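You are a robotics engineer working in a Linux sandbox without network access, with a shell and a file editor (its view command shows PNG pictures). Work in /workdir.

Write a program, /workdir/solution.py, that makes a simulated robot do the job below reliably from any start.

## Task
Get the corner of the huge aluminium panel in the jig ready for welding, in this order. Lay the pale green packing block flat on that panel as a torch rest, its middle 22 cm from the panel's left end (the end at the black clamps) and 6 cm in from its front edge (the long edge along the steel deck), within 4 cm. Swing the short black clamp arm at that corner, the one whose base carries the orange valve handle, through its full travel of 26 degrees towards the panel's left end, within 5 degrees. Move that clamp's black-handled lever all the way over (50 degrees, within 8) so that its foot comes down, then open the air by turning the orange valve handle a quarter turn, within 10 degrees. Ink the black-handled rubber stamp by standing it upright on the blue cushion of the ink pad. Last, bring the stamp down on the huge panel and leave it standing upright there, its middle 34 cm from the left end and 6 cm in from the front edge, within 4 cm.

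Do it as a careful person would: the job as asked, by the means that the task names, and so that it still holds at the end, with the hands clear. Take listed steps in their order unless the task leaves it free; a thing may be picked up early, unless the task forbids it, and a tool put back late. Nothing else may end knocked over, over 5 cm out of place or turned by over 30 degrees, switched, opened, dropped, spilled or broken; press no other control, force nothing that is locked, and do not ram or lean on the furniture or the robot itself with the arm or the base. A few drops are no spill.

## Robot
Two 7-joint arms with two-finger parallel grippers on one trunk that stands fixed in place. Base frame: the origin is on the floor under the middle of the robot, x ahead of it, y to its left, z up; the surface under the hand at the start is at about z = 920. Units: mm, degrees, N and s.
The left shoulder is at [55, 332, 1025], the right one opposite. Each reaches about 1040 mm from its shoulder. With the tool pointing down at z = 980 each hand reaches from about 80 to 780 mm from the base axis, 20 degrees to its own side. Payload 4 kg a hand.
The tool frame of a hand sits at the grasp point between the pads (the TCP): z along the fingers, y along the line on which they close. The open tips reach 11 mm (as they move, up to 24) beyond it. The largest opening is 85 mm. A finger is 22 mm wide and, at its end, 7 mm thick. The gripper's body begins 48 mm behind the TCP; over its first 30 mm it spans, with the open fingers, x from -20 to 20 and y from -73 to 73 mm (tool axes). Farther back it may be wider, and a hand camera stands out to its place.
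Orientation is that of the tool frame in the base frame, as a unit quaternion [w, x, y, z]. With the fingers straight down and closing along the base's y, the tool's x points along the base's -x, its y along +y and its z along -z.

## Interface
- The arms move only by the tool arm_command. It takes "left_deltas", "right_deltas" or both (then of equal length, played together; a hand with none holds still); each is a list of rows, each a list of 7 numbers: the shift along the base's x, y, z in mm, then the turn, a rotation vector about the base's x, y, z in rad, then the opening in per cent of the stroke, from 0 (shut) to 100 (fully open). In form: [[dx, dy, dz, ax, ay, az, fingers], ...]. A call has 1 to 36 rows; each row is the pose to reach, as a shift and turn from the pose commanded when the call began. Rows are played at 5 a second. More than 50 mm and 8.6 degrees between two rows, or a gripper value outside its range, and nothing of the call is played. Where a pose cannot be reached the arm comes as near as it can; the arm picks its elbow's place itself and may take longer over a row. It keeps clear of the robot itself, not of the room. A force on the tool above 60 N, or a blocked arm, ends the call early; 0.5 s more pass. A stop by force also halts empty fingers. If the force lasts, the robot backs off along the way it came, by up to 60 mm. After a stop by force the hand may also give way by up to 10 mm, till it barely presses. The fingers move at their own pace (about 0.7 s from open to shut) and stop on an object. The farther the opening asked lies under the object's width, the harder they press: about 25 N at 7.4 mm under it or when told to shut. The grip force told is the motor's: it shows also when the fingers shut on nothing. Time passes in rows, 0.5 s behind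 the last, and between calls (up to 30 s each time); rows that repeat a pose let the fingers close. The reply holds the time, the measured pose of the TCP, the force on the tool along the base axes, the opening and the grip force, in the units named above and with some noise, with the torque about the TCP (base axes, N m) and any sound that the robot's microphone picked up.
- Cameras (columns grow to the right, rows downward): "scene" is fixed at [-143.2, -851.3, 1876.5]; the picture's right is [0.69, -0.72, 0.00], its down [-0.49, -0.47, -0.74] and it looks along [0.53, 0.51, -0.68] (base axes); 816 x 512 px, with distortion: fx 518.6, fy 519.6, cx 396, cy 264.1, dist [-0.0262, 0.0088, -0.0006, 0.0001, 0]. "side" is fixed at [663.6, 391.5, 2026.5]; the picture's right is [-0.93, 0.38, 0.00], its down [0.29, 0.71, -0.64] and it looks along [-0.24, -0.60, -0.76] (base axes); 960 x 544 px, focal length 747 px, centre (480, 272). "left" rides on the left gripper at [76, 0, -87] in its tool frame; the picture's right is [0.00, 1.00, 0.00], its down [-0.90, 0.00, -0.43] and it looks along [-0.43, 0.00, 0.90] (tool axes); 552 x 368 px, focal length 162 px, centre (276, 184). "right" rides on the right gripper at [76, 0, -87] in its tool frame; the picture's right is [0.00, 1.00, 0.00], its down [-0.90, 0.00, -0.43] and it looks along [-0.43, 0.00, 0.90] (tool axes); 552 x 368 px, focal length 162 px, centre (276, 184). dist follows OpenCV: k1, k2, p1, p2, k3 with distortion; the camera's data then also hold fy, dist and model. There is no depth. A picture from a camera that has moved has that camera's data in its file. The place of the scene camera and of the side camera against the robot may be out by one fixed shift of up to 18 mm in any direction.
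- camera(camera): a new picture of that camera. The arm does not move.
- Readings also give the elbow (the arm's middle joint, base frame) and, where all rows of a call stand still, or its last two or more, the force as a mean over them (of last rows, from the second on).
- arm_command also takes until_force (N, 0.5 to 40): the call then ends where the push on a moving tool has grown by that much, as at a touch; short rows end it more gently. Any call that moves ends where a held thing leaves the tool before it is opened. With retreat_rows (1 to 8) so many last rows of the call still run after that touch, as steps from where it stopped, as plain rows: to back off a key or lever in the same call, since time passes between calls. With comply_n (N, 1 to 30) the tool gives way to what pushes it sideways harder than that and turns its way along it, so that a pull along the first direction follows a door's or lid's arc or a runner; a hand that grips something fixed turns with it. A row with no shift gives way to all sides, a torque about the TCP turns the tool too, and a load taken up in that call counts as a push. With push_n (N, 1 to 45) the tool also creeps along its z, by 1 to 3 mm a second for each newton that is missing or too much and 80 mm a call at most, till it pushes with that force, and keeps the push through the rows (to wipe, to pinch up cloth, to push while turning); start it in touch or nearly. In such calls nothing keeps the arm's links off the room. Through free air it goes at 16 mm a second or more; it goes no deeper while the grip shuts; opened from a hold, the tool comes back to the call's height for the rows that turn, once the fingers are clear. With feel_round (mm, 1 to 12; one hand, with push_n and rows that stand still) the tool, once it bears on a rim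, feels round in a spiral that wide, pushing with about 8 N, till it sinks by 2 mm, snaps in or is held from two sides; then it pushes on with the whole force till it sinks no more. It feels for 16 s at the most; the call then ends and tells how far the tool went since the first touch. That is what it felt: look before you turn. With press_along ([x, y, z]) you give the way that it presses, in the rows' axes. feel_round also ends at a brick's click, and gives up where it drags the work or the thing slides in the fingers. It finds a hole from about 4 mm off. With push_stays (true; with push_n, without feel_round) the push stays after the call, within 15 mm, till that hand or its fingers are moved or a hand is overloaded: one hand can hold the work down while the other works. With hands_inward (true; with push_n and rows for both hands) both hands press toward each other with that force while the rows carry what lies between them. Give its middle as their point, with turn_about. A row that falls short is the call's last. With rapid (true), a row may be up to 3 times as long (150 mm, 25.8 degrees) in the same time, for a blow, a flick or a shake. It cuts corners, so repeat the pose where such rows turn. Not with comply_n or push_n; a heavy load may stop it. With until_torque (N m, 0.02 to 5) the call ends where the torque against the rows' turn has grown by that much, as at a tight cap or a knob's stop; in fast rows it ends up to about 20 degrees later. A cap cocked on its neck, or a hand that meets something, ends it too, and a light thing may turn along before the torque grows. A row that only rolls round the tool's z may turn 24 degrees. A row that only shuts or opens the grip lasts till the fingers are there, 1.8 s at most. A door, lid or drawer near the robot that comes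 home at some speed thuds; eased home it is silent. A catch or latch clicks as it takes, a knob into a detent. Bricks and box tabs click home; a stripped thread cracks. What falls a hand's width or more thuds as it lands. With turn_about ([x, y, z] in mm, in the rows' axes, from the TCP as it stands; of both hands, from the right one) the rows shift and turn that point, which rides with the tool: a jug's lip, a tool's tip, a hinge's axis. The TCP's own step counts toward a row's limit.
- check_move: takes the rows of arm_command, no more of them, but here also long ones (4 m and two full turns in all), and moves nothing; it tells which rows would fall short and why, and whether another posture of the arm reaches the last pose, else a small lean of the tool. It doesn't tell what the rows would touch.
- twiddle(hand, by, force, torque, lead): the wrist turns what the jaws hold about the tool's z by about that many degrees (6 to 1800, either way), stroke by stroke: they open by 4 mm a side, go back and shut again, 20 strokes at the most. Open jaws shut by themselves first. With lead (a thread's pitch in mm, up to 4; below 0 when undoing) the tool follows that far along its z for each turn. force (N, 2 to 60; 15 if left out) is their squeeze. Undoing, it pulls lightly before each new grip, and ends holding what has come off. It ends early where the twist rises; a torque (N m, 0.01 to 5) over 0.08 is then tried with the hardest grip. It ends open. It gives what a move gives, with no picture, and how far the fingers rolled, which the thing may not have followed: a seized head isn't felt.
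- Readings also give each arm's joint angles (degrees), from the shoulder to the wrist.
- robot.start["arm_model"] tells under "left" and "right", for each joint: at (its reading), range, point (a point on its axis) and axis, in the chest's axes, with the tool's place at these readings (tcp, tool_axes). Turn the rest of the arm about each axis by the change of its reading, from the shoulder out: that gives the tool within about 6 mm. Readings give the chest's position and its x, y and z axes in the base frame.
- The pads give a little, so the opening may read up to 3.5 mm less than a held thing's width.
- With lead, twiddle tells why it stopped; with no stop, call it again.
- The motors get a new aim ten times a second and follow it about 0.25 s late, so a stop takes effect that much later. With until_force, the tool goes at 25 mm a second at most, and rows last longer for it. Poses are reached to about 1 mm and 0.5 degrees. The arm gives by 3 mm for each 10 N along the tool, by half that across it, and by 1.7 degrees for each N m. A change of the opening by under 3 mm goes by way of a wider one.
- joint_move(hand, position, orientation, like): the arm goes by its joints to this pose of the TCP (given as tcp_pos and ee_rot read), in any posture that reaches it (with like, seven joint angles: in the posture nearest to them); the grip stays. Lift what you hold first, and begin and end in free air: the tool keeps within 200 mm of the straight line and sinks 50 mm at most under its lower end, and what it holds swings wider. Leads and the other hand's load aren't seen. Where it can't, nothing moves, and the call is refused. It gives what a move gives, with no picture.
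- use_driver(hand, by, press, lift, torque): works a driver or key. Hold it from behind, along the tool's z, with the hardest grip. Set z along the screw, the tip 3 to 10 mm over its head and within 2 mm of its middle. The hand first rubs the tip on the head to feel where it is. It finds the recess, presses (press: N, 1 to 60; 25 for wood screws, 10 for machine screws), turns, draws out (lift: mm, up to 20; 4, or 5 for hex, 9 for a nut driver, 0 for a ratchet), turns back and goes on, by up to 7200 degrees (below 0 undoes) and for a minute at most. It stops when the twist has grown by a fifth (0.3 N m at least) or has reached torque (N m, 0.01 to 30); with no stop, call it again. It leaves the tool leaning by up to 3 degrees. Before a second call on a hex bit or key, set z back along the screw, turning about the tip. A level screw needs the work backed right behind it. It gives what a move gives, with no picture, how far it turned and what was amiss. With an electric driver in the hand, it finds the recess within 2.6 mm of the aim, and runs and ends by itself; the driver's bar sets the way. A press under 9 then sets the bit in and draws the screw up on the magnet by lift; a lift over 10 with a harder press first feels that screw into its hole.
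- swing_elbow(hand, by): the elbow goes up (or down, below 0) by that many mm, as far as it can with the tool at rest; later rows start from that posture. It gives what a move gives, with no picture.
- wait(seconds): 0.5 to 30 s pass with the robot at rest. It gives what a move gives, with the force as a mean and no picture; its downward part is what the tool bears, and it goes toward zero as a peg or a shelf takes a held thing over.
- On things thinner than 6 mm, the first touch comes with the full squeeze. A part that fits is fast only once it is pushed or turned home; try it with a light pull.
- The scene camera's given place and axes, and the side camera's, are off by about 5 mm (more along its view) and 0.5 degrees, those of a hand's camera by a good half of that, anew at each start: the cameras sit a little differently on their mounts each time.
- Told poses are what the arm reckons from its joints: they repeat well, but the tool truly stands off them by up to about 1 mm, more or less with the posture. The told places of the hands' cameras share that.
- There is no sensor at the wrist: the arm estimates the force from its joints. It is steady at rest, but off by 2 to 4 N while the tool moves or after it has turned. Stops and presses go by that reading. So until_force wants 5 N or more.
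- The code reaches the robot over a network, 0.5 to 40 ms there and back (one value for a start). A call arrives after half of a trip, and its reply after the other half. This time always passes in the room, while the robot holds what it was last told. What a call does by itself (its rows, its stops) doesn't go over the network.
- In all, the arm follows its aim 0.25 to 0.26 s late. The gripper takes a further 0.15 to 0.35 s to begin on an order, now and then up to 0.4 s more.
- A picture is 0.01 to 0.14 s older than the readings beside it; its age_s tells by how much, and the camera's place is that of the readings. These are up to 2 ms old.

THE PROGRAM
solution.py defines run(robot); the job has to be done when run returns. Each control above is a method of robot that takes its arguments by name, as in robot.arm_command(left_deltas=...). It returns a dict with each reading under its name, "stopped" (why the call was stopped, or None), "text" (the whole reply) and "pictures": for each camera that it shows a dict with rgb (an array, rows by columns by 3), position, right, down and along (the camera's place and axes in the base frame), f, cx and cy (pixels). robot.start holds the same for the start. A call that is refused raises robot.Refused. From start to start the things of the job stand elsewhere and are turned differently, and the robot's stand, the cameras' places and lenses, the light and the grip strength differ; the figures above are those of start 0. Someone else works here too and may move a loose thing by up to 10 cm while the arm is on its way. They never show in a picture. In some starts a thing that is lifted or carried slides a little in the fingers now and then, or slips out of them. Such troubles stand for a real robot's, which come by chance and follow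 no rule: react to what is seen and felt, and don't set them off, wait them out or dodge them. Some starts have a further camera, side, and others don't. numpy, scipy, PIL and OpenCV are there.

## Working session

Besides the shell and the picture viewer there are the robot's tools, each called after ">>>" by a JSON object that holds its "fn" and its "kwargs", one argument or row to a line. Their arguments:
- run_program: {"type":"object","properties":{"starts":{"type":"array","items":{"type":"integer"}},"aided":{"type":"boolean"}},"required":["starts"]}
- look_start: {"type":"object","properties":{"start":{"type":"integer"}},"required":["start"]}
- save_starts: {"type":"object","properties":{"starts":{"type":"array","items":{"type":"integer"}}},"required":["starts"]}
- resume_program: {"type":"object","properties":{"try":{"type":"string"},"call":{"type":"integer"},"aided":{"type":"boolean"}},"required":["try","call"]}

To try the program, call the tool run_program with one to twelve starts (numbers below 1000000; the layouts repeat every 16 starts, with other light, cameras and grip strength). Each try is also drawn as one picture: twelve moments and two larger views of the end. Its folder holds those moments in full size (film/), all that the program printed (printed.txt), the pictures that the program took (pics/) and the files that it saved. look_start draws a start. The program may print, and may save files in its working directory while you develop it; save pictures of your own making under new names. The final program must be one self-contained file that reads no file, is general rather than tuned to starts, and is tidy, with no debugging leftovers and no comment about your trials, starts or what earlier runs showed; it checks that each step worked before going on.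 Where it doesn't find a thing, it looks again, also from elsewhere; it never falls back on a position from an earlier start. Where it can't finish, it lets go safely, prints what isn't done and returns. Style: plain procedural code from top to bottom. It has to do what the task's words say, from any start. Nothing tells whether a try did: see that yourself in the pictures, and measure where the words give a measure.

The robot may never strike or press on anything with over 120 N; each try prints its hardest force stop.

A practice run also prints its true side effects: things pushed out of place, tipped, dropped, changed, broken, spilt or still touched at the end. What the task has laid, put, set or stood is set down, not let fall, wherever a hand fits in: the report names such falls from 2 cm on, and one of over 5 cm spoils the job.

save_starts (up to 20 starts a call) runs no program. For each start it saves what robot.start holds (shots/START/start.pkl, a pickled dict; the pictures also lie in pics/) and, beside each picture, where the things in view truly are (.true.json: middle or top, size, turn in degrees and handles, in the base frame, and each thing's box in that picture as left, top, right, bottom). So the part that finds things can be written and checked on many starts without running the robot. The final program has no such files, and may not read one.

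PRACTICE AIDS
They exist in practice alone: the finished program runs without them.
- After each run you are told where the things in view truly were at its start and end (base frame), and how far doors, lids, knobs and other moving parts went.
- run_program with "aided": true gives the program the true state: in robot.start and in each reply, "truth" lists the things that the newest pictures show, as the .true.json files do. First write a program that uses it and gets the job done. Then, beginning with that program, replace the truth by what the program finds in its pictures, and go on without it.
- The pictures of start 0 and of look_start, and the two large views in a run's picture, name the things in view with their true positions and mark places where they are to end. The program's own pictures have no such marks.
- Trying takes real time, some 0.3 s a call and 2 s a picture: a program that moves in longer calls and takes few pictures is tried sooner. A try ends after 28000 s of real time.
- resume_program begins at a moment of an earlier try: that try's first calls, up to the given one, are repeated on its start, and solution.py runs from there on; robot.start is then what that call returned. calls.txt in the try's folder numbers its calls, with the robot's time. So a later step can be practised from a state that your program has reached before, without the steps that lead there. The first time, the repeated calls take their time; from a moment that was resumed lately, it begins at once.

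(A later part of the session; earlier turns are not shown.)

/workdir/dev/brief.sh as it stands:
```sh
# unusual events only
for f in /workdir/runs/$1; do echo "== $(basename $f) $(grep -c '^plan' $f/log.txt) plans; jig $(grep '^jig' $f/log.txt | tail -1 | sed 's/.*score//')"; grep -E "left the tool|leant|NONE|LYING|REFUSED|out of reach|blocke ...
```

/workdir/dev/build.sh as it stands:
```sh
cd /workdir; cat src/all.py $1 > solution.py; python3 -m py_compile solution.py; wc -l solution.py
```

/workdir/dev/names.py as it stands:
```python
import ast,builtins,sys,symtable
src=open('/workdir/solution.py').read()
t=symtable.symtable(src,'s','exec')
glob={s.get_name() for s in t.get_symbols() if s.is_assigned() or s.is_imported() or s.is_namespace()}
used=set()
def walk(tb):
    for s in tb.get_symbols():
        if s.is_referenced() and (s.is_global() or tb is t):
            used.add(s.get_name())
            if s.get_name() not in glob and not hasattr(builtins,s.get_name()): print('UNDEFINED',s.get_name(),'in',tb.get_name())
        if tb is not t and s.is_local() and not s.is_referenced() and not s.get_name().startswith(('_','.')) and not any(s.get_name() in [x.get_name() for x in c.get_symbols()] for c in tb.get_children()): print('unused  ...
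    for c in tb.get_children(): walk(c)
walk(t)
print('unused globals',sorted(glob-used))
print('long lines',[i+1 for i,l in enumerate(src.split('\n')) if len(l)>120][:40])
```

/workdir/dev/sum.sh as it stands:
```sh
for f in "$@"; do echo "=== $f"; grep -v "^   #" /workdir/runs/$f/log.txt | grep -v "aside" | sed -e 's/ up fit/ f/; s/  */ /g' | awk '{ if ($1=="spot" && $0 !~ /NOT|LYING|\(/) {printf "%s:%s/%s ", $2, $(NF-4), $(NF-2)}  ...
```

>>> {"fn": "resume_program", "kwargs": {
  "try": "025_start113",
  "call": 180,
  "aided": true
}}

```text
start 113: the program ran to its end; ended at 494 s after 35 calls; force stops 0; side effects: none; picture: runs/026_start113/film.png
truly, at the start (base frame, mm): packing block middle [505.0, 1041.0, 928.0], turned -61.0 degrees; large aluminium panel middle [-850.0, 2150.0, 895.0], turned 90.0 degrees; front short clamp arm middle [336.0, 690.0, 1123.0], turned to -26.0 degrees (shut 0.0, open -26.0); front short clamp lever middle [222.0, 793.0, 1215.0], turned to 0.0 degrees (shut 0.0, open 50.0); orange air valve lever middle [485.0, 603.0, 1111.0], turned to 0.0 degrees (shut 0.0, open 90.0); rubber stamp middle [358.0, 1092.0, 957.0], turned -67.0 degrees; ink pad top [393.0, 1225.0, 934.0], turned -54.0 degrees; front long clamp foot middle [402.0, -233.0, 1005.0], slid to 0.0 (shut 0.0, open 44.0); front long clamp lever middle [366.0, -138.0, 1233.0], turned to 0.0 degrees (shut 0.0, open 70.0); front short clamp foot middle [163.0, 785.0, 1007.0], slid to 0.0 (shut 0.0, open 44.0)
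truly, at the end (base frame, mm): packing block middle [124.0, 864.0, 951.0], turned -89.0 degrees; large aluminium panel middle [-850.0, 2150.0, 895.0], turned 90.0 degrees; front short clamp arm middle [326.0, 653.0, 1123.0], turned to -0.0 degrees (shut 0.0, open -26.0); front short clamp lever middle [151.0, 697.0, 1170.0], turned to 50.0 degrees (shut 0.0, open 50.0); orange air valve lever middle [513.0, 631.0, 1111.0], turned to 90.0 degrees (shut 0.0, open 90.0); rubber stamp middle [128.0, 990.0, 980.0], turned 180.0 degrees; ink pad top [393.0, 1225.0, 934.0], turned -54.0 degrees; front long clamp foot middle [402.0, -233.0, 1005.0], slid to 0.0 (shut 0.0, open 44.0); front long clamp lever middle [366.0, -138.0, 1233.0], turned to 0.0 degrees (shut 0.0, open 70.0); front short clamp foot middle [129.0, 662.0, 964.0], slid to 42.6 (shut 0.0, open 44.0); ink pad middle [422.0, 1246.0, 928.0], turned -54.0 degrees
truly, parts that move: front short clamp arm turns from 0 (shut) to -26 (open) degrees: -26 at the start, -26 to 0 on the way, -0 at the end; front short clamp lever turns from 0 (shut) to 50 (open) degrees: 0 at the start, 0 to 50 on the way, 50 at the end; orange air valve lever turns from 0 (shut) to 90 (open) degrees: 0 at the start, 0 to 90 on the way, 90 at the end; front long clamp foot slides from 0 (shut) to 44 (open) mm: 0 at the start, 0 to 0 on the way, 0 at the end; front long clamp lever turns from 0 (shut) to 70 (open) degrees: 0 at the start, 0 to 0 on the way, 0 at the end; front short clamp foot slides from 0 (shut) to 44 (open) mm: 0 at the start, 0 to 42.6 on the way, 42.6 at the end; front long clamp arm turns from 0 (shut) to -55 (open) degrees: 0 at the start, 0 to 0 on the way, 0 at the end
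['arm_model', 'chest axes', 'chest position', 'clock', "left joints allow a turn about the tool's z of", 'left_ee_rot', 'left_elbow', 'left_finger_gap', 'left_ft_torque', 'left_gripper_force', 'left_joint angles', 'left_tcp_pos', 'left_wrist_force', 'pictures', 'right_ee_rot', 'right_elbow', 'right_finger_gap', 'right_ft_torque', 'right_gripper_force', 'right_joint angles', 'right_tcp_pos', 'right_wrist_force', 'stopped', 'text', 'truth']
True
```

```bash
cd /workdir && sh dev/build.sh; python3 dev/names.py | grep -v "unused local"; sh dev/build.sh dev/spy.py
```

```text
1169 solution.py
unused globals ['run']
long lines []
1229 solution.py
```

>>> {"fn": "run_program", "kwargs": {
  "starts": [129,145,131,133,135,136,137,138,139,140,141,144],
  "aided": true
}}

```text
start 129: the program ran to its end; ended at 405 s after 179 calls; force stops 0; side effects: none; picture: runs/027_start129/film.png
truly, at the start (base frame, mm): packing block middle [505.0, 1041.0, 928.0], turned -61.0 degrees; large aluminium panel middle [-850.0, 2150.0, 895.0], turned 90.0 degrees; front short clamp arm middle [336.0, 690.0, 1123.0], turned to -26.0 degrees (shut 0.0, open -26.0); front short clamp lever middle [222.0, 793.0, 1215.0], turned to 0.0 degrees (shut 0.0, open 50.0); orange air valve lever middle [485.0, 603.0, 1111.0], turned to 0.0 degrees (shut 0.0, open 90.0); rubber stamp middle [358.0, 1092.0, 957.0], turned -67.0 degrees; ink pad top [393.0, 1225.0, 934.0], turned -54.0 degrees; front long clamp foot middle [402.0, -233.0, 1005.0], slid to 0.0 (shut 0.0, open 44.0); front long clamp lever middle [366.0, -138.0, 1233.0], turned to 0.0 degrees (shut 0.0, open 70.0); front short clamp foot middle [163.0, 785.0, 1007.0], slid to 0.0 (shut 0.0, open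 44.0)
truly, at the end (base frame, mm): packing block middle [124.0, 871.0, 951.0], turned -119.0 degrees; large aluminium panel middle [-850.0, 2150.0, 895.0], turned 90.0 degrees; front short clamp arm middle [326.0, 653.0, 1123.0], turned to -0.0 degrees (shut 0.0, open -26.0); front short clamp lever middle [151.0, 697.0, 1170.0], turned to 50.0 degrees (shut 0.0, open 50.0); orange air valve lever middle [513.0, 631.0, 1111.0], turned to 90.0 degrees (shut 0.0, open 90.0); rubber stamp middle [126.0, 989.0, 980.0], turned -50.0 degrees; ink pad top [393.0, 1225.0, 934.0], turned -54.0 degrees; front long clamp foot middle [402.0, -233.0, 1005.0], slid to 0.0 (shut 0.0, open 44.0); front long clamp lever middle [366.0, -138.0, 1233.0], turned to 0.0 degrees (shut 0.0, open 70.0); front short clamp foot middle [129.0, 662.0, 964.0], slid to 42.6 (shut 0.0, open 44.0)
truly, parts that move: front short clamp arm turns from 0 (shut) to -26 (open) degrees: -26 at the start, -26 to 0 on the way, -0 at the end; front short clamp lever turns from 0 (shut) to 50 (open) degrees: 0 at the start, 0 to 50 on the way, 50 at the end; orange air valve lever turns from 0 (shut) to 90 (open) degrees: 0 at the start, 0 to 90 on the way, 90 at the end; front long clamp foot slides from 0 (shut) to 44 (open) mm: 0 at the start, 0 to 0 on the way, 0 at the end; front long clamp lever turns from 0 (shut) to 70 (open) degrees: 0 at the start, 0 to 0 on the way, 0 at the end; front short clamp foot slides from 0 (shut) to 44 (open) mm: 0 at the start, 0 to 42.6 on the way, 42.6 at the end; front long clamp arm turns from 0 (shut) to -55 (open) degrees: 0 at the start, 0 to 0 on the way, 0 at the end
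Done: find the jig
Done: lay the packing block on the panel
Done: swing the short clamp arm
Done: move the clamp's lever over
Done: open the air valve
Done: ink the stamp
Done: stand the stamp on the panel
Done: confirm that block and stamp are in place

start 145: the program ran to its end; ended at 390 s after 125 calls; force stops 0; side effects: none; picture: runs/027_start145/film.png
truly, at the start (base frame, mm): packing block middle [505.0, 1041.0, 928.0], turned -61.0 degrees; large aluminium panel middle [-850.0, 2150.0, 895.0], turned 90.0 degrees; front short clamp arm middle [336.0, 690.0, 1123.0], turned to -26.0 degrees (shut 0.0, open -26.0); front short clamp lever middle [222.0, 793.0, 1215.0], turned to 0.0 degrees (shut 0.0, open 50.0); orange air valve lever middle [485.0, 603.0, 1111.0], turned to 0.0 degrees (shut 0.0, open 90.0); rubber stamp middle [358.0, 1092.0, 957.0], turned -67.0 degrees; ink pad top [393.0, 1225.0, 934.0], turned -54.0 degrees; front long clamp foot middle [402.0, -233.0, 1005.0], slid to 0.0 (shut 0.0, open 44.0); front long clamp lever middle [366.0, -138.0, 1233.0], turned to 0.0 degrees (shut 0.0, open 70.0); front short clamp foot middle [163.0, 785.0, 1007.0], slid to 0.0 (shut 0.0, open 44.0)
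truly, at the end (base frame, mm): packing block middle [370.0, 1006.0, 928.0], turned -61.0 degrees; large aluminium panel middle [-850.0, 2150.0, 895.0], turned 90.0 degrees; front short clamp arm middle [336.0, 690.0, 1123.0], turned to -26.0 degrees (shut 0.0, open -26.0); front short clamp lever middle [222.0, 793.0, 1215.0], turned to 0.0 degrees (shut 0.0, open 50.0); orange air valve lever middle [485.0, 603.0, 1111.0], turned to 0.0 degrees (shut 0.0, open 90.0); rubber stamp middle [358.0, 1092.0, 957.0], turned -67.0 degrees; ink pad top [393.0, 1225.0, 934.0], turned -54.0 degrees; front long clamp foot middle [402.0, -233.0, 1005.0], slid to 0.0 (shut 0.0, open 44.0); front long clamp lever middle [366.0, -138.0, 1233.0], turned to 0.0 degrees (shut 0.0, open 70.0); ink pad middle [422.0, 1246.0, 928.0], turned -54.0 degrees; front short clamp foot middle [163.0, 785.0, 1007.0], slid to 0.0 (shut 0.0, open 44.0)
truly, parts that move: front short clamp arm turns from 0 (shut) to -26 (open) degrees: -26 at the start, -26 to -26 on the way, -26 at the end; front short clamp lever turns from 0 (shut) to 50 (open) degrees: 0 at the start, 0 to 0 on the way, 0 at the end; orange air valve lever turns from 0 (shut) to 90 (open) degrees: 0 at the start, 0 to 0 on the way, 0 at the end; front long clamp foot slides from 0 (shut) to 44 (open) mm: 0 at the start, 0 to 0 on the way, 0 at the end; front long clamp lever turns from 0 (shut) to 70 (open) degrees: 0 at the start, 0 to 0 on the way, 0 at the end; front short clamp foot slides from 0 (shut) to 44 (open) mm: 0 at the start, 0 to 0 on the way, 0 at the end
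Done: find the jig
Not done: lay the packing block on the panel; swing the short clamp arm; move the clamp's lever over; open the air valve; ink the stamp; stand the stamp on the panel; confirm that block and stamp are in place

start 131: the program ran to its end; ended at 324 s after 160 calls; force stops 0; side effects: none; picture: runs/027_start131/film.png
truly, at the start (base frame, mm): packing block middle [226.0, -631.0, 928.0], turned 73.0 degrees; large aluminium panel middle [1600.0, -1700.0, 895.0], turned -90.0 degrees; front short clamp arm middle [414.0, -240.0, 1123.0], turned to -26.0 degrees (shut 0.0, open -26.0); front short clamp lever middle [528.0, -343.0, 1215.0], turned to 0.0 degrees (shut 0.0, open 50.0); orange air valve lever middle [265.0, -153.0, 1111.0], turned to 0.0 degrees (shut 0.0, open 90.0); rubber stamp middle [373.0, -579.0, 957.0], turned -168.0 degrees; ink pad top [296.0, -812.0, 934.0], turned -61.0 degrees; front long clamp arm middle [348.0, 249.0, 1099.0], turned to 0.0 degrees (shut 0.0, open -55.0); ink pad middle [328.0, -794.0, 928.0], turned -61.0 degrees; front long clamp lever middle [384.0, 588.0, 1233.0], turned to 0.0 degrees (shut 0.0, open 70.0); front long clamp foot middle [348.0, 683.0, 1005.0], slid to 0.0 (shut 0.0, open 44.0); aluminium test panel middle [190.0, -1060.0, 931.0], turned -87.0 degrees
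truly, at the end (base frame, mm): packing block middle [621.0, -419.0, 951.0], turned 60.0 degrees; large aluminium panel middle [1600.0, -1700.0, 895.0], turned -90.0 degrees; front short clamp arm middle [424.0, -203.0, 1123.0], turned to -0.0 degrees (shut 0.0, open -26.0); front short clamp lever middle [599.0, -247.0, 1170.0], turned to 50.0 degrees (shut 0.0, open 50.0); orange air valve lever middle [237.0, -181.0, 1111.0], turned to 90.0 degrees (shut 0.0, open 90.0); rubber stamp middle [624.0, -542.0, 980.0], turned 150.0 degrees; ink pad top [296.0, -812.0, 934.0], turned -61.0 degrees; front long clamp arm middle [348.0, 249.0, 1099.0], turned to 0.0 degrees (shut 0.0, open -55.0); front long clamp lever middle [384.0, 588.0, 1233.0], turned to 0.0 degrees (shut 0.0, open 70.0); front short clamp foot middle [621.0, -212.0, 964.0], slid to 42.6 (shut 0.0, open 44.0); front long clamp foot middle [348.0, 683.0, 1005.0], slid to 0.0 (shut 0.0, open 44.0)
truly, parts that move: front short clamp arm turns from 0 (shut) to -26 (open) degrees: -26 at the start, -26 to 0 on the way, -0 at the end; front short clamp lever turns from 0 (shut) to 50 (open) degrees: 0 at the start, 0 to 50 on the way, 50 at the end; orange air valve lever turns from 0 (shut) to 90 (open) degrees: 0 at the start, 0 to 90 on the way, 90 at the end; front long clamp arm turns from 0 (shut) to -55 (open) degrees: 0 at the start, 0 to 0 on the way, 0 at the end; front long clamp lever turns from 0 (shut) to 70 (open) degrees: 0 at the start, 0 to 0 on the way, 0 at the end; front long clamp foot slides from 0 (shut) to 44 (open) mm: 0 at the start, 0 to 0 on the way, 0 at the end; front short clamp foot slides from 0 (shut) to 44 (open) mm: 0 at the start, 0 to 42.6 on the way, 42.6 at the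 end
Done: find the jig
Done: lay the packing block on the panel
Done: swing the short clamp arm
Done: move the clamp's lever over
Done: open the air valve
Done: ink the stamp
Done: stand the stamp on the panel
Done: confirm that block and stamp are in place

start 133: the program ran to its end; ended at 311 s after 145 calls; force stops 0; side effects: none; picture: runs/027_start133/film.png
truly, at the start (base frame, mm): packing block middle [305.0, -575.0, 928.0], turned -77.0 degrees; large aluminium panel middle [1650.0, -1700.0, 895.0], turned -90.0 degrees; front short clamp arm middle [464.0, -240.0, 1123.0], turned to -26.0 degrees (shut 0.0, open -26.0); front short clamp lever middle [578.0, -343.0, 1215.0], turned to 0.0 degrees (shut 0.0, open 50.0); orange air valve lever middle [315.0, -153.0, 1111.0], turned to 0.0 degrees (shut 0.0, open 90.0); rubber stamp middle [399.0, -566.0, 957.0], turned -159.0 degrees; ink pad top [251.0, -735.0, 934.0], turned -171.0 degrees; front long clamp arm middle [398.0, 249.0, 1099.0], turned to 0.0 degrees (shut 0.0, open -55.0); ink pad middle [256.0, -771.0, 928.0], turned -171.0 degrees; front long clamp foot middle [398.0, 683.0, 1005.0], slid to 0.0 (shut 0.0, open 44.0); wire brush middle [9.0, -984.0, 940.0], turned -90.0 degrees
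truly, at the end (base frame, mm): packing block middle [671.0, -419.0, 951.0], turned -91.0 degrees; large aluminium panel middle [1650.0, -1700.0, 895.0], turned -90.0 degrees; front short clamp arm middle [474.0, -203.0, 1123.0], turned to -0.0 degrees (shut 0.0, open -26.0); front short clamp lever middle [649.0, -248.0, 1170.0], turned to 50.0 degrees (shut 0.0, open 50.0); orange air valve lever middle [287.0, -181.0, 1111.0], turned to 90.0 degrees (shut 0.0, open 90.0); rubber stamp middle [676.0, -538.0, 980.0], turned -178.0 degrees; ink pad top [251.0, -735.0, 934.0], turned -171.0 degrees; front long clamp arm middle [398.0, 249.0, 1099.0], turned to 0.0 degrees (shut 0.0, open -55.0); front short clamp foot middle [671.0, -212.0, 964.0], slid to 42.6 (shut 0.0, open 44.0); front long clamp foot middle [398.0, 683.0, 1005.0], slid to 0.0 (shut 0.0, open 44.0)
truly, parts that move: front short clamp arm turns from 0 (shut) to -26 (open) degrees: -26 at the start, -26 to 0 on the way, -0 at the end; front short clamp lever turns from 0 (shut) to 50 (open) degrees: 0 at the start, 0 to 50 on the way, 50 at the end; orange air valve lever turns from 0 (shut) to 90 (open) degrees: 0 at the start, 0 to 90 on the way, 90 at the end; front long clamp arm turns from 0 (shut) to -55 (open) degrees: 0 at the start, 0 to 0 on the way, 0 at the end; front long clamp foot slides from 0 (shut) to 44 (open) mm: 0 at the start, 0 to 0 on the way, 0 at the end; front short clamp foot slides from 0 (shut) to 44 (open) mm: 0 at the start, 0 to 42.6 on the way, 42.6 at the end
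Done: find the jig
Done: lay the packing block on the panel
Done: swing the short clamp arm
Done: move the clamp's lever over
Done: open the air valve
Done: ink the stamp
Done: stand the stamp on the panel
Done: confirm that block and stamp are in place

start 135: the program ran to its end; ended at 312 s after 157 calls; force stops 0; side effects: none; picture: runs/027_start135/film.png
truly, at the start (base frame, mm): packing block middle [187.0, -662.0, 928.0], turned -111.0 degrees; large aluminium panel middle [1600.0, -1650.0, 895.0], turned -90.0 degrees; front short clamp arm middle [414.0, -190.0, 1123.0], turned to -26.0 degrees (shut 0.0, open -26.0); front short clamp lever middle [528.0, -293.0, 1215.0], turned to 0.0 degrees (shut 0.0, open 50.0); orange air valve lever middle [265.0, -103.0, 1111.0], turned to 0.0 degrees (shut 0.0, open 90.0); rubber stamp middle [380.0, -472.0, 957.0], turned -90.0 degrees; ink pad top [329.0, -711.0, 934.0], turned 12.0 degrees; front long clamp arm middle [348.0, 299.0, 1099.0], turned to 0.0 degrees (shut 0.0, open -55.0); ink pad middle [321.0, -676.0, 928.0], turned 12.0 degrees; wire brush middle [-41.0, -857.0, 940.0], turned -90.0 degrees; aluminium test panel middle [190.0, -1010.0, 931.0], turned -87.0 degrees
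truly, at the end (base frame, mm): packing block middle [622.0, -371.0, 951.0], turned -121.0 degrees; large aluminium panel middle [1600.0, -1650.0, 895.0], turned -90.0 degrees; front short clamp arm middle [424.0, -153.0, 1123.0], turned to -0.0 degrees (shut 0.0, open -26.0); front short clamp lever middle [599.0, -197.0, 1170.0], turned to 50.0 degrees (shut 0.0, open 50.0); orange air valve lever middle [237.0, -131.0, 1111.0], turned to 90.0 degrees (shut 0.0, open 90.0); rubber stamp middle [622.0, -487.0, 980.0], turned -177.0 degrees; ink pad top [329.0, -711.0, 934.0], turned 12.0 degrees; front long clamp arm middle [348.0, 299.0, 1099.0], turned to 0.0 degrees (shut 0.0, open -55.0); front short clamp foot middle [621.0, -162.0, 964.0], slid to 42.6 (shut 0.0, open 44.0); ink pad middle [321.0, -676.0, 928.0], turned 12.0 degrees
truly, parts that move: front short clamp arm turns from 0 (shut) to -26 (open) degrees: -26 at the start, -26 to 0 on the way, -0 at the end; front short clamp lever turns from 0 (shut) to 50 (open) degrees: 0 at the start, 0 to 50 on the way, 50 at the end; orange air valve lever turns from 0 (shut) to 90 (open) degrees: 0 at the start, 0 to 90 on the way, 90 at the end; front long clamp arm turns from 0 (shut) to -55 (open) degrees: 0 at the start, 0 to 0 on the way, 0 at the end; front short clamp foot slides from 0 (shut) to 44 (open) mm: 0 at the start, 0 to 42.6 on the way, 42.6 at the end; front long clamp foot slides from 0 (shut) to 44 (open) mm: 0 at the start, 0 to 0 on the way, 0 at the end
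Done: find the jig
Done: lay the packing block on the panel
Done: swing the short clamp arm
Done: move the clamp's lever over
Done: open the air valve
Done: ink the stamp
Done: stand the stamp on the panel
Done: confirm that block and stamp are in place

start 136: the program ran to its end; ended at 298 s after 148 calls; force stops 0; side effects: none; picture: runs/027_start136/film.png
truly, at the start (base frame, mm): packing block middle [232.0, -545.0, 928.0], turned 7.0 degrees; large aluminium panel middle [1650.0, -1700.0, 895.0], turned -90.0 degrees; front short clamp arm middle [464.0, -240.0, 1123.0], turned to -26.0 degrees (shut 0.0, open -26.0); front short clamp lever middle [578.0, -343.0, 1215.0], turned to 0.0 degrees (shut 0.0, open 50.0); orange air valve lever middle [315.0, -153.0, 1111.0], turned to 0.0 degrees (shut 0.0, open 90.0); rubber stamp middle [436.0, -545.0, 957.0], turned 77.0 degrees; ink pad top [379.0, -714.0, 934.0], turned 19.0 degrees; front long clamp arm middle [398.0, 249.0, 1099.0], turned to 0.0 degrees (shut 0.0, open -55.0); front long clamp lever middle [434.0, 588.0, 1233.0], turned to 0.0 degrees (shut 0.0, open 70.0); ink pad middle [367.0, -680.0, 928.0], turned 19.0 degrees; wire brush middle [9.0, -912.0, 940.0], turned -90.0 degrees; front long clamp foot middle [398.0, 683.0, 1005.0], slid to 0.0 (shut 0.0, open 44.0)
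truly, at the end (base frame, mm): packing block middle [674.0, -422.0, 951.0], turned 60.0 degrees; large aluminium panel middle [1650.0, -1700.0, 895.0], turned -90.0 degrees; front short clamp arm middle [474.0, -203.0, 1123.0], turned to -0.0 degrees (shut 0.0, open -26.0); front short clamp lever middle [649.0, -247.0, 1170.0], turned to 50.0 degrees (shut 0.0, open 50.0); orange air valve lever middle [287.0, -181.0, 1111.0], turned to 90.0 degrees (shut 0.0, open 90.0); rubber stamp middle [674.0, -542.0, 980.0], turned 6.0 degrees; ink pad top [379.0, -714.0, 934.0], turned 19.0 degrees; front long clamp arm middle [398.0, 249.0, 1099.0], turned to 0.0 degrees (shut 0.0, open -55.0); front long clamp lever middle [434.0, 588.0, 1233.0], turned to 0.0 degrees (shut 0.0, open 70.0); ink pad middle [367.0, -680.0, 928.0], turned 19.0 degrees; front short clamp foot middle [671.0, -212.0, 964.0], slid to 42.6 (shut 0.0, open 44.0); front long clamp foot middle [398.0, 683.0, 1005.0], slid to 0.0 (shut 0.0, open 44.0)
truly, parts that move: front short clamp arm turns from 0 (shut) to -26 (open) degrees: -26 at the start, -26 to 0 on the way, -0 at the end; front short clamp lever turns from 0 (shut) to 50 (open) degrees: 0 at the start, 0 to 50 on the way, 50 at the end; orange air valve lever turns from 0 (shut) to 90 (open) degrees: 0 at the start, 0 to 90 on the way, 90 at the end; front long clamp arm turns from 0 (shut) to -55 (open) degrees: 0 at the start, 0 to 0 on the way, 0 at the end; front long clamp lever turns from 0 (shut) to 70 (open) degrees: 0 at the start, 0 to 0 on the way, 0 at the end; front long clamp foot slides from 0 (shut) to 44 (open) mm: 0 at the start, 0 to 0 on the way, 0 at the end; front short clamp foot slides from 0 (shut) to 44 (open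) mm: 0 at the start, 0 to 42.6 on the way, 42.6 at the end
Done: find the jig
Done: lay the packing block on the panel
Done: swing the short clamp arm
Done: move the clamp's lever over
Done: open the air valve
Done: ink the stamp
Done: stand the stamp on the panel
Done: confirm that block and stamp are in place

start 137: the program ran to its end; ended at 346 s after 165 calls; force stops 0; side effects: none; picture: runs/027_start137/film.png
truly, at the start (base frame, mm): packing block middle [209.0, -581.0, 928.0], turned -176.0 degrees; large aluminium panel middle [1600.0, -1700.0, 895.0], turned -90.0 degrees; front short clamp arm middle [414.0, -240.0, 1123.0], turned to -26.0 degrees (shut 0.0, open -26.0); front short clamp lever middle [528.0, -343.0, 1215.0], turned to 0.0 degrees (shut 0.0, open 50.0); orange air valve lever middle [265.0, -153.0, 1111.0], turned to 0.0 degrees (shut 0.0, open 90.0); rubber stamp middle [378.0, -596.0, 957.0], turned 0.0 degrees; ink pad top [279.0, -763.0, 934.0], turned -55.0 degrees; front long clamp arm middle [348.0, 249.0, 1099.0], turned to 0.0 degrees (shut 0.0, open -55.0); ink pad middle [309.0, -742.0, 928.0], turned -55.0 degrees; front long clamp lever middle [384.0, 588.0, 1233.0], turned to 0.0 degrees (shut 0.0, open 70.0); wire brush middle [-41.0, -908.0, 940.0], turned -90.0 degrees; front long clamp foot middle [348.0, 683.0, 1005.0], slid to 0.0 (shut 0.0, open 44.0); aluminium test panel middle [190.0, -1060.0, 931.0], turned -87.0 degrees
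truly, at the end (base frame, mm): packing block middle [624.0, -420.0, 951.0], turned -121.0 degrees; large aluminium panel middle [1600.0, -1700.0, 895.0], turned -90.0 degrees; front short clamp arm middle [424.0, -203.0, 1123.0], turned to -0.0 degrees (shut 0.0, open -26.0); front short clamp lever middle [599.0, -248.0, 1170.0], turned to 50.0 degrees (shut 0.0, open 50.0); orange air valve lever middle [237.0, -181.0, 1111.0], turned to 90.0 degrees (shut 0.0, open 90.0); rubber stamp middle [625.0, -539.0, 980.0], turned -30.0 degrees; ink pad top [279.0, -763.0, 934.0], turned -55.0 degrees; front long clamp arm middle [348.0, 249.0, 1099.0], turned to 0.0 degrees (shut 0.0, open -55.0); front long clamp lever middle [384.0, 588.0, 1233.0], turned to 0.0 degrees (shut 0.0, open 70.0); front short clamp foot middle [621.0, -212.0, 964.0], slid to 42.6 (shut 0.0, open 44.0); front long clamp foot middle [348.0, 683.0, 1005.0], slid to 0.0 (shut 0.0, open 44.0); ink pad middle [309.0, -742.0, 928.0], turned -55.0 degrees
truly, parts that move: front short clamp arm turns from 0 (shut) to -26 (open) degrees: -26 at the start, -26 to 0 on the way, -0 at the end; front short clamp lever turns from 0 (shut) to 50 (open) degrees: 0 at the start, 0 to 50 on the way, 50 at the end; orange air valve lever turns from 0 (shut) to 90 (open) degrees: 0 at the start, 0 to 90 on the way, 90 at the end; front long clamp arm turns from 0 (shut) to -55 (open) degrees: 0 at the start, 0 to 0 on the way, 0 at the end; front long clamp lever turns from 0 (shut) to 70 (open) degrees: 0 at the start, 0 to 0 on the way, 0 at the end; front long clamp foot slides from 0 (shut) to 44 (open) mm: 0 at the start, 0 to 0 on the way, 0 at the end; front short clamp foot slides from 0 (shut) to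 44 (open) mm: 0 at the start, 0 to 42.6 on the way, 42.6 at the end
Done: find the jig
Done: lay the packing block on the panel
Done: swing the short clamp arm
Done: move the clamp's lever over
Done: open the air valve
Done: ink the stamp
Done: stand the stamp on the panel
Done: confirm that block and stamp are in place

start 138: the program ran to its end; ended at 318 s after 151 calls; force stops 0; side effects: none; picture: runs/027_start138/film.png
truly, at the start (base frame, mm): packing block middle [206.0, -499.0, 928.0], turned -146.0 degrees; large aluminium panel middle [1600.0, -1650.0, 895.0], turned -90.0 degrees; front short clamp arm middle [414.0, -190.0, 1123.0], turned to -26.0 degrees (shut 0.0, open -26.0); front short clamp lever middle [528.0, -293.0, 1215.0], turned to 0.0 degrees (shut 0.0, open 50.0); orange air valve lever middle [265.0, -103.0, 1111.0], turned to 0.0 degrees (shut 0.0, open 90.0); rubber stamp middle [385.0, -583.0, 957.0], turned -86.0 degrees; ink pad top [175.0, -696.0, 934.0], turned -91.0 degrees; front long clamp arm middle [348.0, 299.0, 1099.0], turned to 0.0 degrees (shut 0.0, open -55.0); front short clamp foot middle [587.0, -285.0, 1007.0], slid to 0.0 (shut 0.0, open 44.0); front long clamp lever middle [384.0, 638.0, 1233.0], turned to 0.0 degrees (shut 0.0, open 70.0)
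truly, at the end (base frame, mm): packing block middle [626.0, -368.0, 951.0], turned -120.0 degrees; large aluminium panel middle [1600.0, -1650.0, 895.0], turned -90.0 degrees; front short clamp arm middle [424.0, -153.0, 1123.0], turned to -0.0 degrees (shut 0.0, open -26.0); front short clamp lever middle [599.0, -197.0, 1170.0], turned to 50.0 degrees (shut 0.0, open 50.0); orange air valve lever middle [237.0, -131.0, 1111.0], turned to 90.0 degrees (shut 0.0, open 90.0); rubber stamp middle [623.0, -490.0, 980.0], turned -28.0 degrees; ink pad top [175.0, -696.0, 934.0], turned -91.0 degrees; front long clamp arm middle [348.0, 299.0, 1099.0], turned to 0.0 degrees (shut 0.0, open -55.0); front long clamp lever middle [384.0, 638.0, 1233.0], turned to 0.0 degrees (shut 0.0, open 70.0); front short clamp foot middle [621.0, -162.0, 964.0], slid to 42.6 (shut 0.0, open 44.0); front long clamp foot middle [348.0, 733.0, 1005.0], slid to 0.0 (shut 0.0, open 44.0)
truly, parts that move: front short clamp arm turns from 0 (shut) to -26 (open) degrees: -26 at the start, -26 to 0 on the way, -0 at the end; front short clamp lever turns from 0 (shut) to 50 (open) degrees: 0 at the start, 0 to 50 on the way, 50 at the end; orange air valve lever turns from 0 (shut) to 90 (open) degrees: 0 at the start, 0 to 90 on the way, 90 at the end; front long clamp arm turns from 0 (shut) to -55 (open) degrees: 0 at the start, 0 to 0 on the way, 0 at the end; front short clamp foot slides from 0 (shut) to 44 (open) mm: 0 at the start, 0 to 42.6 on the way, 42.6 at the end; front long clamp lever turns from 0 (shut) to 70 (open) degrees: 0 at the start, 0 to 0 on the way, 0 at the end; front long clamp foot slides from 0 (shut) to 44 (open) mm: 0 at the start, 0 to 0 on the way, 0 at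 the end
Done: find the jig
Done: lay the packing block on the panel
Done: swing the short clamp arm
Done: move the clamp's lever over
Done: open the air valve
Done: ink the stamp
Done: stand the stamp on the panel
Done: confirm that block and stamp are in place

start 139: the program ran to its end; ended at 312 s after 145 calls; force stops 0; side effects: none; picture: runs/027_start139/film.png
truly, at the start (base frame, mm): packing block middle [361.0, -648.0, 928.0], turned -167.0 degrees; large aluminium panel middle [1700.0, -1700.0, 895.0], turned -90.0 degrees; front short clamp arm middle [514.0, -240.0, 1123.0], turned to -26.0 degrees (shut 0.0, open -26.0); front short clamp lever middle [628.0, -343.0, 1215.0], turned to 0.0 degrees (shut 0.0, open 50.0); orange air valve lever middle [365.0, -153.0, 1111.0], turned to 0.0 degrees (shut 0.0, open 90.0); rubber stamp middle [464.0, -599.0, 957.0], turned 10.0 degrees; ink pad top [304.0, -804.0, 934.0], turned -59.0 degrees; front long clamp arm middle [448.0, 249.0, 1099.0], turned to 0.0 degrees (shut 0.0, open -55.0); ink pad middle [335.0, -785.0, 928.0], turned -59.0 degrees; front long clamp foot middle [448.0, 683.0, 1005.0], slid to 0.0 (shut 0.0, open 44.0); wire brush middle [59.0, -989.0, 940.0], turned -90.0 degrees
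truly, at the end (base frame, mm): packing block middle [724.0, -423.0, 951.0], turned -120.0 degrees; large aluminium panel middle [1700.0, -1700.0, 895.0], turned -90.0 degrees; front short clamp arm middle [524.0, -203.0, 1123.0], turned to -0.0 degrees (shut 0.0, open -26.0); front short clamp lever middle [699.0, -247.0, 1170.0], turned to 50.0 degrees (shut 0.0, open 50.0); orange air valve lever middle [337.0, -181.0, 1111.0], turned to 90.0 degrees (shut 0.0, open 90.0); rubber stamp middle [724.0, -541.0, 980.0], turned -31.0 degrees; ink pad top [304.0, -804.0, 934.0], turned -59.0 degrees; front long clamp arm middle [448.0, 249.0, 1099.0], turned to 0.0 degrees (shut 0.0, open -55.0); front long clamp foot middle [448.0, 683.0, 1005.0], slid to 0.0 (shut 0.0, open 44.0); front short clamp foot middle [721.0, -212.0, 964.0], slid to 42.6 (shut 0.0, open 44.0)
truly, parts that move: front short clamp arm turns from 0 (shut) to -26 (open) degrees: -26 at the start, -26 to 0 on the way, -0 at the end; front short clamp lever turns from 0 (shut) to 50 (open) degrees: 0 at the start, 0 to 50 on the way, 50 at the end; orange air valve lever turns from 0 (shut) to 90 (open) degrees: 0 at the start, 0 to 90 on the way, 90 at the end; front long clamp arm turns from 0 (shut) to -55 (open) degrees: 0 at the start, 0 to 0 on the way, 0 at the end; front long clamp foot slides from 0 (shut) to 44 (open) mm: 0 at the start, 0 to 0 on the way, 0 at the end; front short clamp foot slides from 0 (shut) to 44 (open) mm: 0 at the start, 0 to 42.6 on the way, 42.6 at the end
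Done: find the jig
Done: lay the packing block on the panel
Done: swing the short clamp arm
Done: move the clamp's lever over
Done: open the air valve
Done: ink the stamp
Done: stand the stamp on the panel
Done: confirm that block and stamp are in place

start 140: the program ran to its end; ended at 347 s after 169 calls; force stops 0; side effects: none; picture: runs/027_start140/film.png
truly, at the start (base frame, mm): packing block middle [184.0, -591.0, 928.0], turned 76.0 degrees; large aluminium panel middle [1600.0, -1700.0, 895.0], turned -90.0 degrees; front short clamp arm middle [414.0, -240.0, 1123.0], turned to -26.0 degrees (shut 0.0, open -26.0); front short clamp lever middle [528.0, -343.0, 1215.0], turned to 0.0 degrees (shut 0.0, open 50.0); orange air valve lever middle [265.0, -153.0, 1111.0], turned to 0.0 degrees (shut 0.0, open 90.0); rubber stamp middle [352.0, -544.0, 957.0], turned -168.0 degrees; ink pad top [224.0, -742.0, 934.0], turned -168.0 degrees; front long clamp arm middle [348.0, 249.0, 1099.0], turned to 0.0 degrees (shut 0.0, open -55.0); ink pad middle [231.0, -777.0, 928.0], turned -168.0 degrees; front long clamp lever middle [384.0, 588.0, 1233.0], turned to 0.0 degrees (shut 0.0, open 70.0); front long clamp foot middle [348.0, 683.0, 1005.0], slid to 0.0 (shut 0.0, open 44.0); aluminium test panel middle [190.0, -1060.0, 931.0], turned -87.0 degrees
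truly, at the end (base frame, mm): packing block middle [623.0, -421.0, 951.0], turned 179.0 degrees; large aluminium panel middle [1600.0, -1700.0, 895.0], turned -90.0 degrees; front short clamp arm middle [424.0, -203.0, 1123.0], turned to -0.0 degrees (shut 0.0, open -26.0); front short clamp lever middle [599.0, -247.0, 1170.0], turned to 50.0 degrees (shut 0.0, open 50.0); orange air valve lever middle [237.0, -181.0, 1111.0], turned to 90.0 degrees (shut 0.0, open 90.0); rubber stamp middle [622.0, -542.0, 980.0], turned 179.0 degrees; ink pad top [224.0, -742.0, 934.0], turned -168.0 degrees; front long clamp arm middle [348.0, 249.0, 1099.0], turned to 0.0 degrees (shut 0.0, open -55.0); front long clamp lever middle [384.0, 588.0, 1233.0], turned to 0.0 degrees (shut 0.0, open 70.0); front short clamp foot middle [621.0, -212.0, 964.0], slid to 42.6 (shut 0.0, open 44.0); front long clamp foot middle [348.0, 683.0, 1005.0], slid to 0.0 (shut 0.0, open 44.0)
truly, parts that move: front short clamp arm turns from 0 (shut) to -26 (open) degrees: -26 at the start, -26 to 0 on the way, -0 at the end; front short clamp lever turns from 0 (shut) to 50 (open) degrees: 0 at the start, 0 to 50 on the way, 50 at the end; orange air valve lever turns from 0 (shut) to 90 (open) degrees: 0 at the start, 0 to 90 on the way, 90 at the end; front long clamp arm turns from 0 (shut) to -55 (open) degrees: 0 at the start, 0 to 0 on the way, 0 at the end; front long clamp lever turns from 0 (shut) to 70 (open) degrees: 0 at the start, 0 to 0 on the way, 0 at the end; front long clamp foot slides from 0 (shut) to 44 (open) mm: 0 at the start, 0 to 0 on the way, 0 at the end; front short clamp foot slides from 0 (shut) to 44 (open) mm: 0 at the start, 0 to 42.6 on the way, 42.6 at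 the end
Done: find the jig
Done: lay the packing block on the panel
Done: swing the short clamp arm
Done: move the clamp's lever over
Done: open the air valve
Done: ink the stamp
Done: stand the stamp on the panel
Done: confirm that block and stamp are in place

start 141: the program ran to its end; ended at 364 s after 189 calls; force stops 0; side effects: none; picture: runs/027_start141/film.png
truly, at the start (base frame, mm): packing block middle [239.0, -601.0, 928.0], turned -115.0 degrees; large aluminium panel middle [1600.0, -1700.0, 895.0], turned -90.0 degrees; front short clamp arm middle [414.0, -240.0, 1123.0], turned to -26.0 degrees (shut 0.0, open -26.0); front short clamp lever middle [528.0, -343.0, 1215.0], turned to 0.0 degrees (shut 0.0, open 50.0); orange air valve lever middle [265.0, -153.0, 1111.0], turned to 0.0 degrees (shut 0.0, open 90.0); rubber stamp middle [338.0, -551.0, 957.0], turned 48.0 degrees; ink pad top [247.0, -733.0, 934.0], turned 124.0 degrees; front long clamp arm middle [348.0, 249.0, 1099.0], turned to 0.0 degrees (shut 0.0, open -55.0); ink pad middle [217.0, -753.0, 928.0], turned 124.0 degrees; front long clamp lever middle [384.0, 588.0, 1233.0], turned to 0.0 degrees (shut 0.0, open 70.0); aluminium test panel middle [190.0, -1060.0, 931.0], turned -87.0 degrees
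truly, at the end (base frame, mm): packing block middle [626.0, -422.0, 951.0], turned -121.0 degrees; large aluminium panel middle [1600.0, -1700.0, 895.0], turned -90.0 degrees; front short clamp arm middle [424.0, -203.0, 1123.0], turned to -0.1 degrees (shut 0.0, open -26.0); front short clamp lever middle [599.0, -248.0, 1170.0], turned to 50.0 degrees (shut 0.0, open 50.0); orange air valve lever middle [237.0, -181.0, 1111.0], turned to 90.0 degrees (shut 0.0, open 90.0); rubber stamp middle [624.0, -540.0, 980.0], turned -32.0 degrees; ink pad top [247.0, -733.0, 934.0], turned 124.0 degrees; front long clamp arm middle [348.0, 249.0, 1099.0], turned to 0.0 degrees (shut 0.0, open -55.0); front long clamp lever middle [384.0, 588.0, 1233.0], turned to 0.0 degrees (shut 0.0, open 70.0); front short clamp foot middle [621.0, -213.0, 964.0], slid to 42.6 (shut 0.0, open 44.0); ink pad middle [217.0, -753.0, 928.0], turned 124.0 degrees
truly, parts that move: front short clamp arm turns from 0 (shut) to -26 (open) degrees: -26 at the start, -26 to 0 on the way, -0.1 at the end; front short clamp lever turns from 0 (shut) to 50 (open) degrees: 0 at the start, 0 to 50 on the way, 50 at the end; orange air valve lever turns from 0 (shut) to 90 (open) degrees: 0 at the start, 0 to 90 on the way, 90 at the end; front long clamp arm turns from 0 (shut) to -55 (open) degrees: 0 at the start, 0 to 0 on the way, 0 at the end; front long clamp lever turns from 0 (shut) to 70 (open) degrees: 0 at the start, 0 to 0 on the way, 0 at the end; front short clamp foot slides from 0 (shut) to 44 (open) mm: 0 at the start, 0 to 42.6 on the way, 42.6 at the end; front long clamp foot slides from 0 (shut) to 44 (open) mm: 0 at the start, 0 to 0 on the way, 0 at the end
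Done: find the jig
Done: lay the packing block on the panel
Done: swing the short clamp arm
Done: move the clamp's lever over
Done: open the air valve
Done: ink the stamp
Done: stand the stamp on the panel
Done: confirm that block and stamp are in place

start 144: the program ran to its end; ended at 307 s after 143 calls; force stops 0; side effects: none; picture: runs/027_start144/film.png
truly, at the start (base frame, mm): packing block middle [313.0, -569.0, 928.0], turned -161.0 degrees; large aluminium panel middle [1700.0, -1700.0, 895.0], turned -90.0 degrees; front short clamp arm middle [514.0, -240.0, 1123.0], turned to -26.0 degrees (shut 0.0, open -26.0); front short clamp lever middle [628.0, -343.0, 1215.0], turned to 0.0 degrees (shut 0.0, open 50.0); orange air valve lever middle [365.0, -153.0, 1111.0], turned to 0.0 degrees (shut 0.0, open 90.0); rubber stamp middle [470.0, -544.0, 957.0], turned 176.0 degrees; ink pad top [445.0, -776.0, 934.0], turned -31.0 degrees; front long clamp arm middle [448.0, 249.0, 1099.0], turned to 0.0 degrees (shut 0.0, open -55.0); front long clamp lever middle [484.0, 588.0, 1233.0], turned to 0.0 degrees (shut 0.0, open 70.0); front short clamp foot middle [687.0, -335.0, 1007.0], slid to 0.0 (shut 0.0, open 44.0); front long clamp foot middle [448.0, 683.0, 1005.0], slid to 0.0 (shut 0.0, open 44.0)
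truly, at the end (base frame, mm): packing block middle [724.0, -421.0, 951.0], turned -148.0 degrees; large aluminium panel middle [1700.0, -1700.0, 895.0], turned -90.0 degrees; front short clamp arm middle [524.0, -203.0, 1123.0], turned to -0.0 degrees (shut 0.0, open -26.0); front short clamp lever middle [699.0, -247.0, 1170.0], turned to 50.0 degrees (shut 0.0, open 50.0); orange air valve lever middle [337.0, -181.0, 1111.0], turned to 90.0 degrees (shut 0.0, open 90.0); rubber stamp middle [725.0, -540.0, 980.0], turned 150.0 degrees; ink pad top [445.0, -776.0, 934.0], turned -31.0 degrees; front long clamp arm middle [448.0, 249.0, 1099.0], turned to 0.0 degrees (shut 0.0, open -55.0); front long clamp lever middle [484.0, 588.0, 1233.0], turned to 0.0 degrees (shut 0.0, open 70.0); front long clamp foot middle [448.0, 683.0, 1005.0], slid to 0.0 (shut 0.0, open 44.0); front short clamp foot middle [721.0, -212.0, 964.0], slid to 42.6 (shut 0.0, open 44.0); ink pad middle [464.0, -745.0, 928.0], turned -31.0 degrees
truly, parts that move: front short clamp arm turns from 0 (shut) to -26 (open) degrees: -26 at the start, -26 to 0 on the way, -0 at the end; front short clamp lever turns from 0 (shut) to 50 (open) degrees: 0 at the start, 0 to 50 on the way, 50 at the end; orange air valve lever turns from 0 (shut) to 90 (open) degrees: 0 at the start, 0 to 90 on the way, 90 at the end; front long clamp arm turns from 0 (shut) to -55 (open) degrees: 0 at the start, 0 to 0 on the way, 0 at the end; front long clamp lever turns from 0 (shut) to 70 (open) degrees: 0 at the start, 0 to 0 on the way, 0 at the end; front short clamp foot slides from 0 (shut) to 44 (open) mm: 0 at the start, 0 to 42.6 on the way, 42.6 at the end; front long clamp foot slides from 0 (shut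) to 44 (open) mm: 0 at the start, 0 to 0 on the way, 0 at the end
Done: find the jig
Done: lay the packing block on the panel
Done: swing the short clamp arm
Done: move the clamp's lever over
Done: open the air valve
Done: ink the stamp
Done: stand the stamp on the panel
Done: confirm that block and stamp are in place
```

```bash
cd /workdir && cp src/all.py old/all_r027.py; sh dev/sum.sh 027_start145 | cut -c1-150 | head -48; sh dev/brief.sh '027_start1[23]* ' | cut -c1-130 | uniq; sh dev/brief.sh '027_start14[014]' | cut -c1-130 | uniq
```

```text
=== 027_start145
jig [405. 645.] 179.30 score 2.1 err [-6. -5.]
plan (168, 1) lean 45
hover -> True
mount [ 0.2 -3.6 3.2]
jig [407.5 649.5] 179.57 score 42.1 err [-3.5 -0.5]
block:0.93/2 rests_at block -> False
plan (1872, 15) NONE
plan (1872, 15) NONE
plan (1872, 15) NONE
plan (126, 9) lean 72
block:0.92/1 block:0.92/1 block:0.90/1 block:0.85/1 close_in block -> True
slide_block -> True
block:0.92/2 rests_at block -> False
plan (1872, 15) NONE
plan (1872, 15) NONE
plan (1872, 15) lean 40
block:0.91/2 block:0.91/2 block:0.93/2 spot block NOT SEEN ([370.0, 1006.0, 928.0], -61.0, 0)
close_in block -> False
block:0.91/2 rests_at block -> False
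plan (1872, 15) NONE
plan (1872, 15) NONE
plan (1872, 15) lean 40
block:0.90/2 block:0.90/2 block:0.93/1 spot block NOT SEEN ([370.0, 1006.0, 928.0], -61.0, 0)
close_in block -> False
block:0.91/2 rests_at block -> False
plan (1872, 15) NONE
plan (1872, 15) NONE
plan (1872, 15) lean 40
block:0.90/2 block:0.90/2 block:0.94/1 spot block NOT SEEN ([370.0, 1006.0, 928.0], -61.0, 0)
close_in block -> False
block:0.91/1 rests_at block -> False
plan (1872, 15) NONE
plan (1872, 15) NONE
plan (1872, 15) lean 40
block:0.90/2 block:0.91/1 block:0.93/1 spot block NOT SEEN ([370.0, 1006.0, 928.0], -61.0, 0)
close_in block -> False
block:0.90/2 rests_at block -> False
plan (1872, 15) NONE
plan (1872, 15) NONE
plan (1872, 15) lean 40
block:0.91/1 block:0.90/1 block:0.93/0 spot block NOT SEEN ([370.0, 1006.0, 928.0], -61.0, 0)
close_in block -> False
block:0.90/1 rests_at block -> False
plan (1872, 15) NONE
plan (1872, 15) NONE
plan (1872, 15) lean 40
block:0.91/2 block:0.91/0 block:0.92/2 spot block NOT SEEN ([370.0, 1006.0, 928.0], -61.0, 0)
== 027_start129 18 plans; jig  35.0 err [-1.  1.]
plan (1872, 15) NONE
plan (2016, 15) NONE
   # 141 arm_c  9 9 t 341.3 p [391.0, 1216.8, 993.7] F [0.1, -0.6, 2.1] gap 27.6  stopped in row 9 (left hand): the force on the t
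plan (12096, 15) NONE
== 027_start131 11 plans; jig  56.9 err [-4.5 -1. ]
   # 135 arm_c  25 t 280.8 p [529.1, -620.3, 1027.8] F [2.5, 0.5, -3.3] gap 0.0  stopped in row 16 (right hand): the held thing le
   # 152 arm_c  11 9 t 311.0 p [625.6, -538.8, 1014.7] F [-0.4, 0.2, 1.7] gap 26.9  stopped in row 7 (right hand): the force on th
== 027_start133 10 plans; jig  45.8 err [-4.  -0.5]
== 027_start135 10 plans; jig  66.1 err [-2.5 -1. ]
== 027_start136 9 plans; jig  66.4 err [0. 0.]
== 027_start137 12 plans; jig  61.8 err [-1.5 -1.5]
close_in block -> False
   # 140 arm_c  27 t 294.7 p [418.3, -672.6, 1028.1] F [-0.2, 0.7, -0.8] gap 0.0  stopped in row 9 (right hand): the held thing le
spot stamp  [ 384. -682.  933.] 139 LYING fit 0.74 err 37 dyaw -1 ([408.0, -654.0, 934.0], -40.0, 89)
spot stamp  [ 385. -684.  933.] 140 LYING fit 0.72 err 38 dyaw 0 ([408.0, -654.0, 934.0], -40.0, 89)
spot stamp  [ 385. -684.  933.] 141 LYING fit 0.74 err 38 dyaw 1 ([408.0, -654.0, 934.0], -40.0, 89)
spot stamp  [ 383. -683.  933.] 138 LYING fit 0.74 err 38 dyaw -2 ([408.0, -654.0, 934.0], -40.0, 89)
spot stamp  [ 384. -684.  933.] 140 LYING fit 0.75 err 38 dyaw 0 ([408.0, -654.0, 934.0], -40.0, 89)
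== 027_start138 10 plans; jig  49.7 err [1.5 1.5]
== 027_start139 9 plans; jig  42.6 err [ 0.5 -1. ]
   # 24 arm_c  11 9 t 58.9 p [723.4, -421.9, 976.0] F [0.0, 0.2, 0.0] gap 33.1  stopped in row 8 (right hand): the force on the to
== 027_start140 38 plans; jig  49.9 err [0.5 2. ]
close_in block -> False
plan (1872, 15) NONE
plan (126, 9) NONE
plan (1872, 15) NONE
plan (126, 9) NONE
plan (1872, 15) NONE
plan (126, 9) NONE
plan (1872, 15) NONE
plan (126, 9) NONE
plan (1872, 15) NONE
plan (126, 9) NONE
plan (1872, 15) NONE
== 027_start141 13 plans; jig  44.3 err [ 3. -1.]
close_in block -> False
   # 23 arm_c  3 t 41.4 p [198.0, -614.2, 988.9] F [-0.2, 0.0, 0.9] gap 0.0  stopped in row 3 (right hand): the held thing left th
   # 141 arm_c  10 9 t 287.6 p [247.4, -732.6, 1005.7] F [-0.1, 0.4, 0.7] gap 26.8  stopped in row 6 (right hand): the force on th
   # 164 arm_c  25 t 320.3 p [393.8, -654.9, 1027.7] F [-0.7, 0.4, -0.7] gap 0.0  stopped in row 8 (right hand): the held thing le
== 027_start144 10 plans; jig  50.3 err [ 0. -1.]
```

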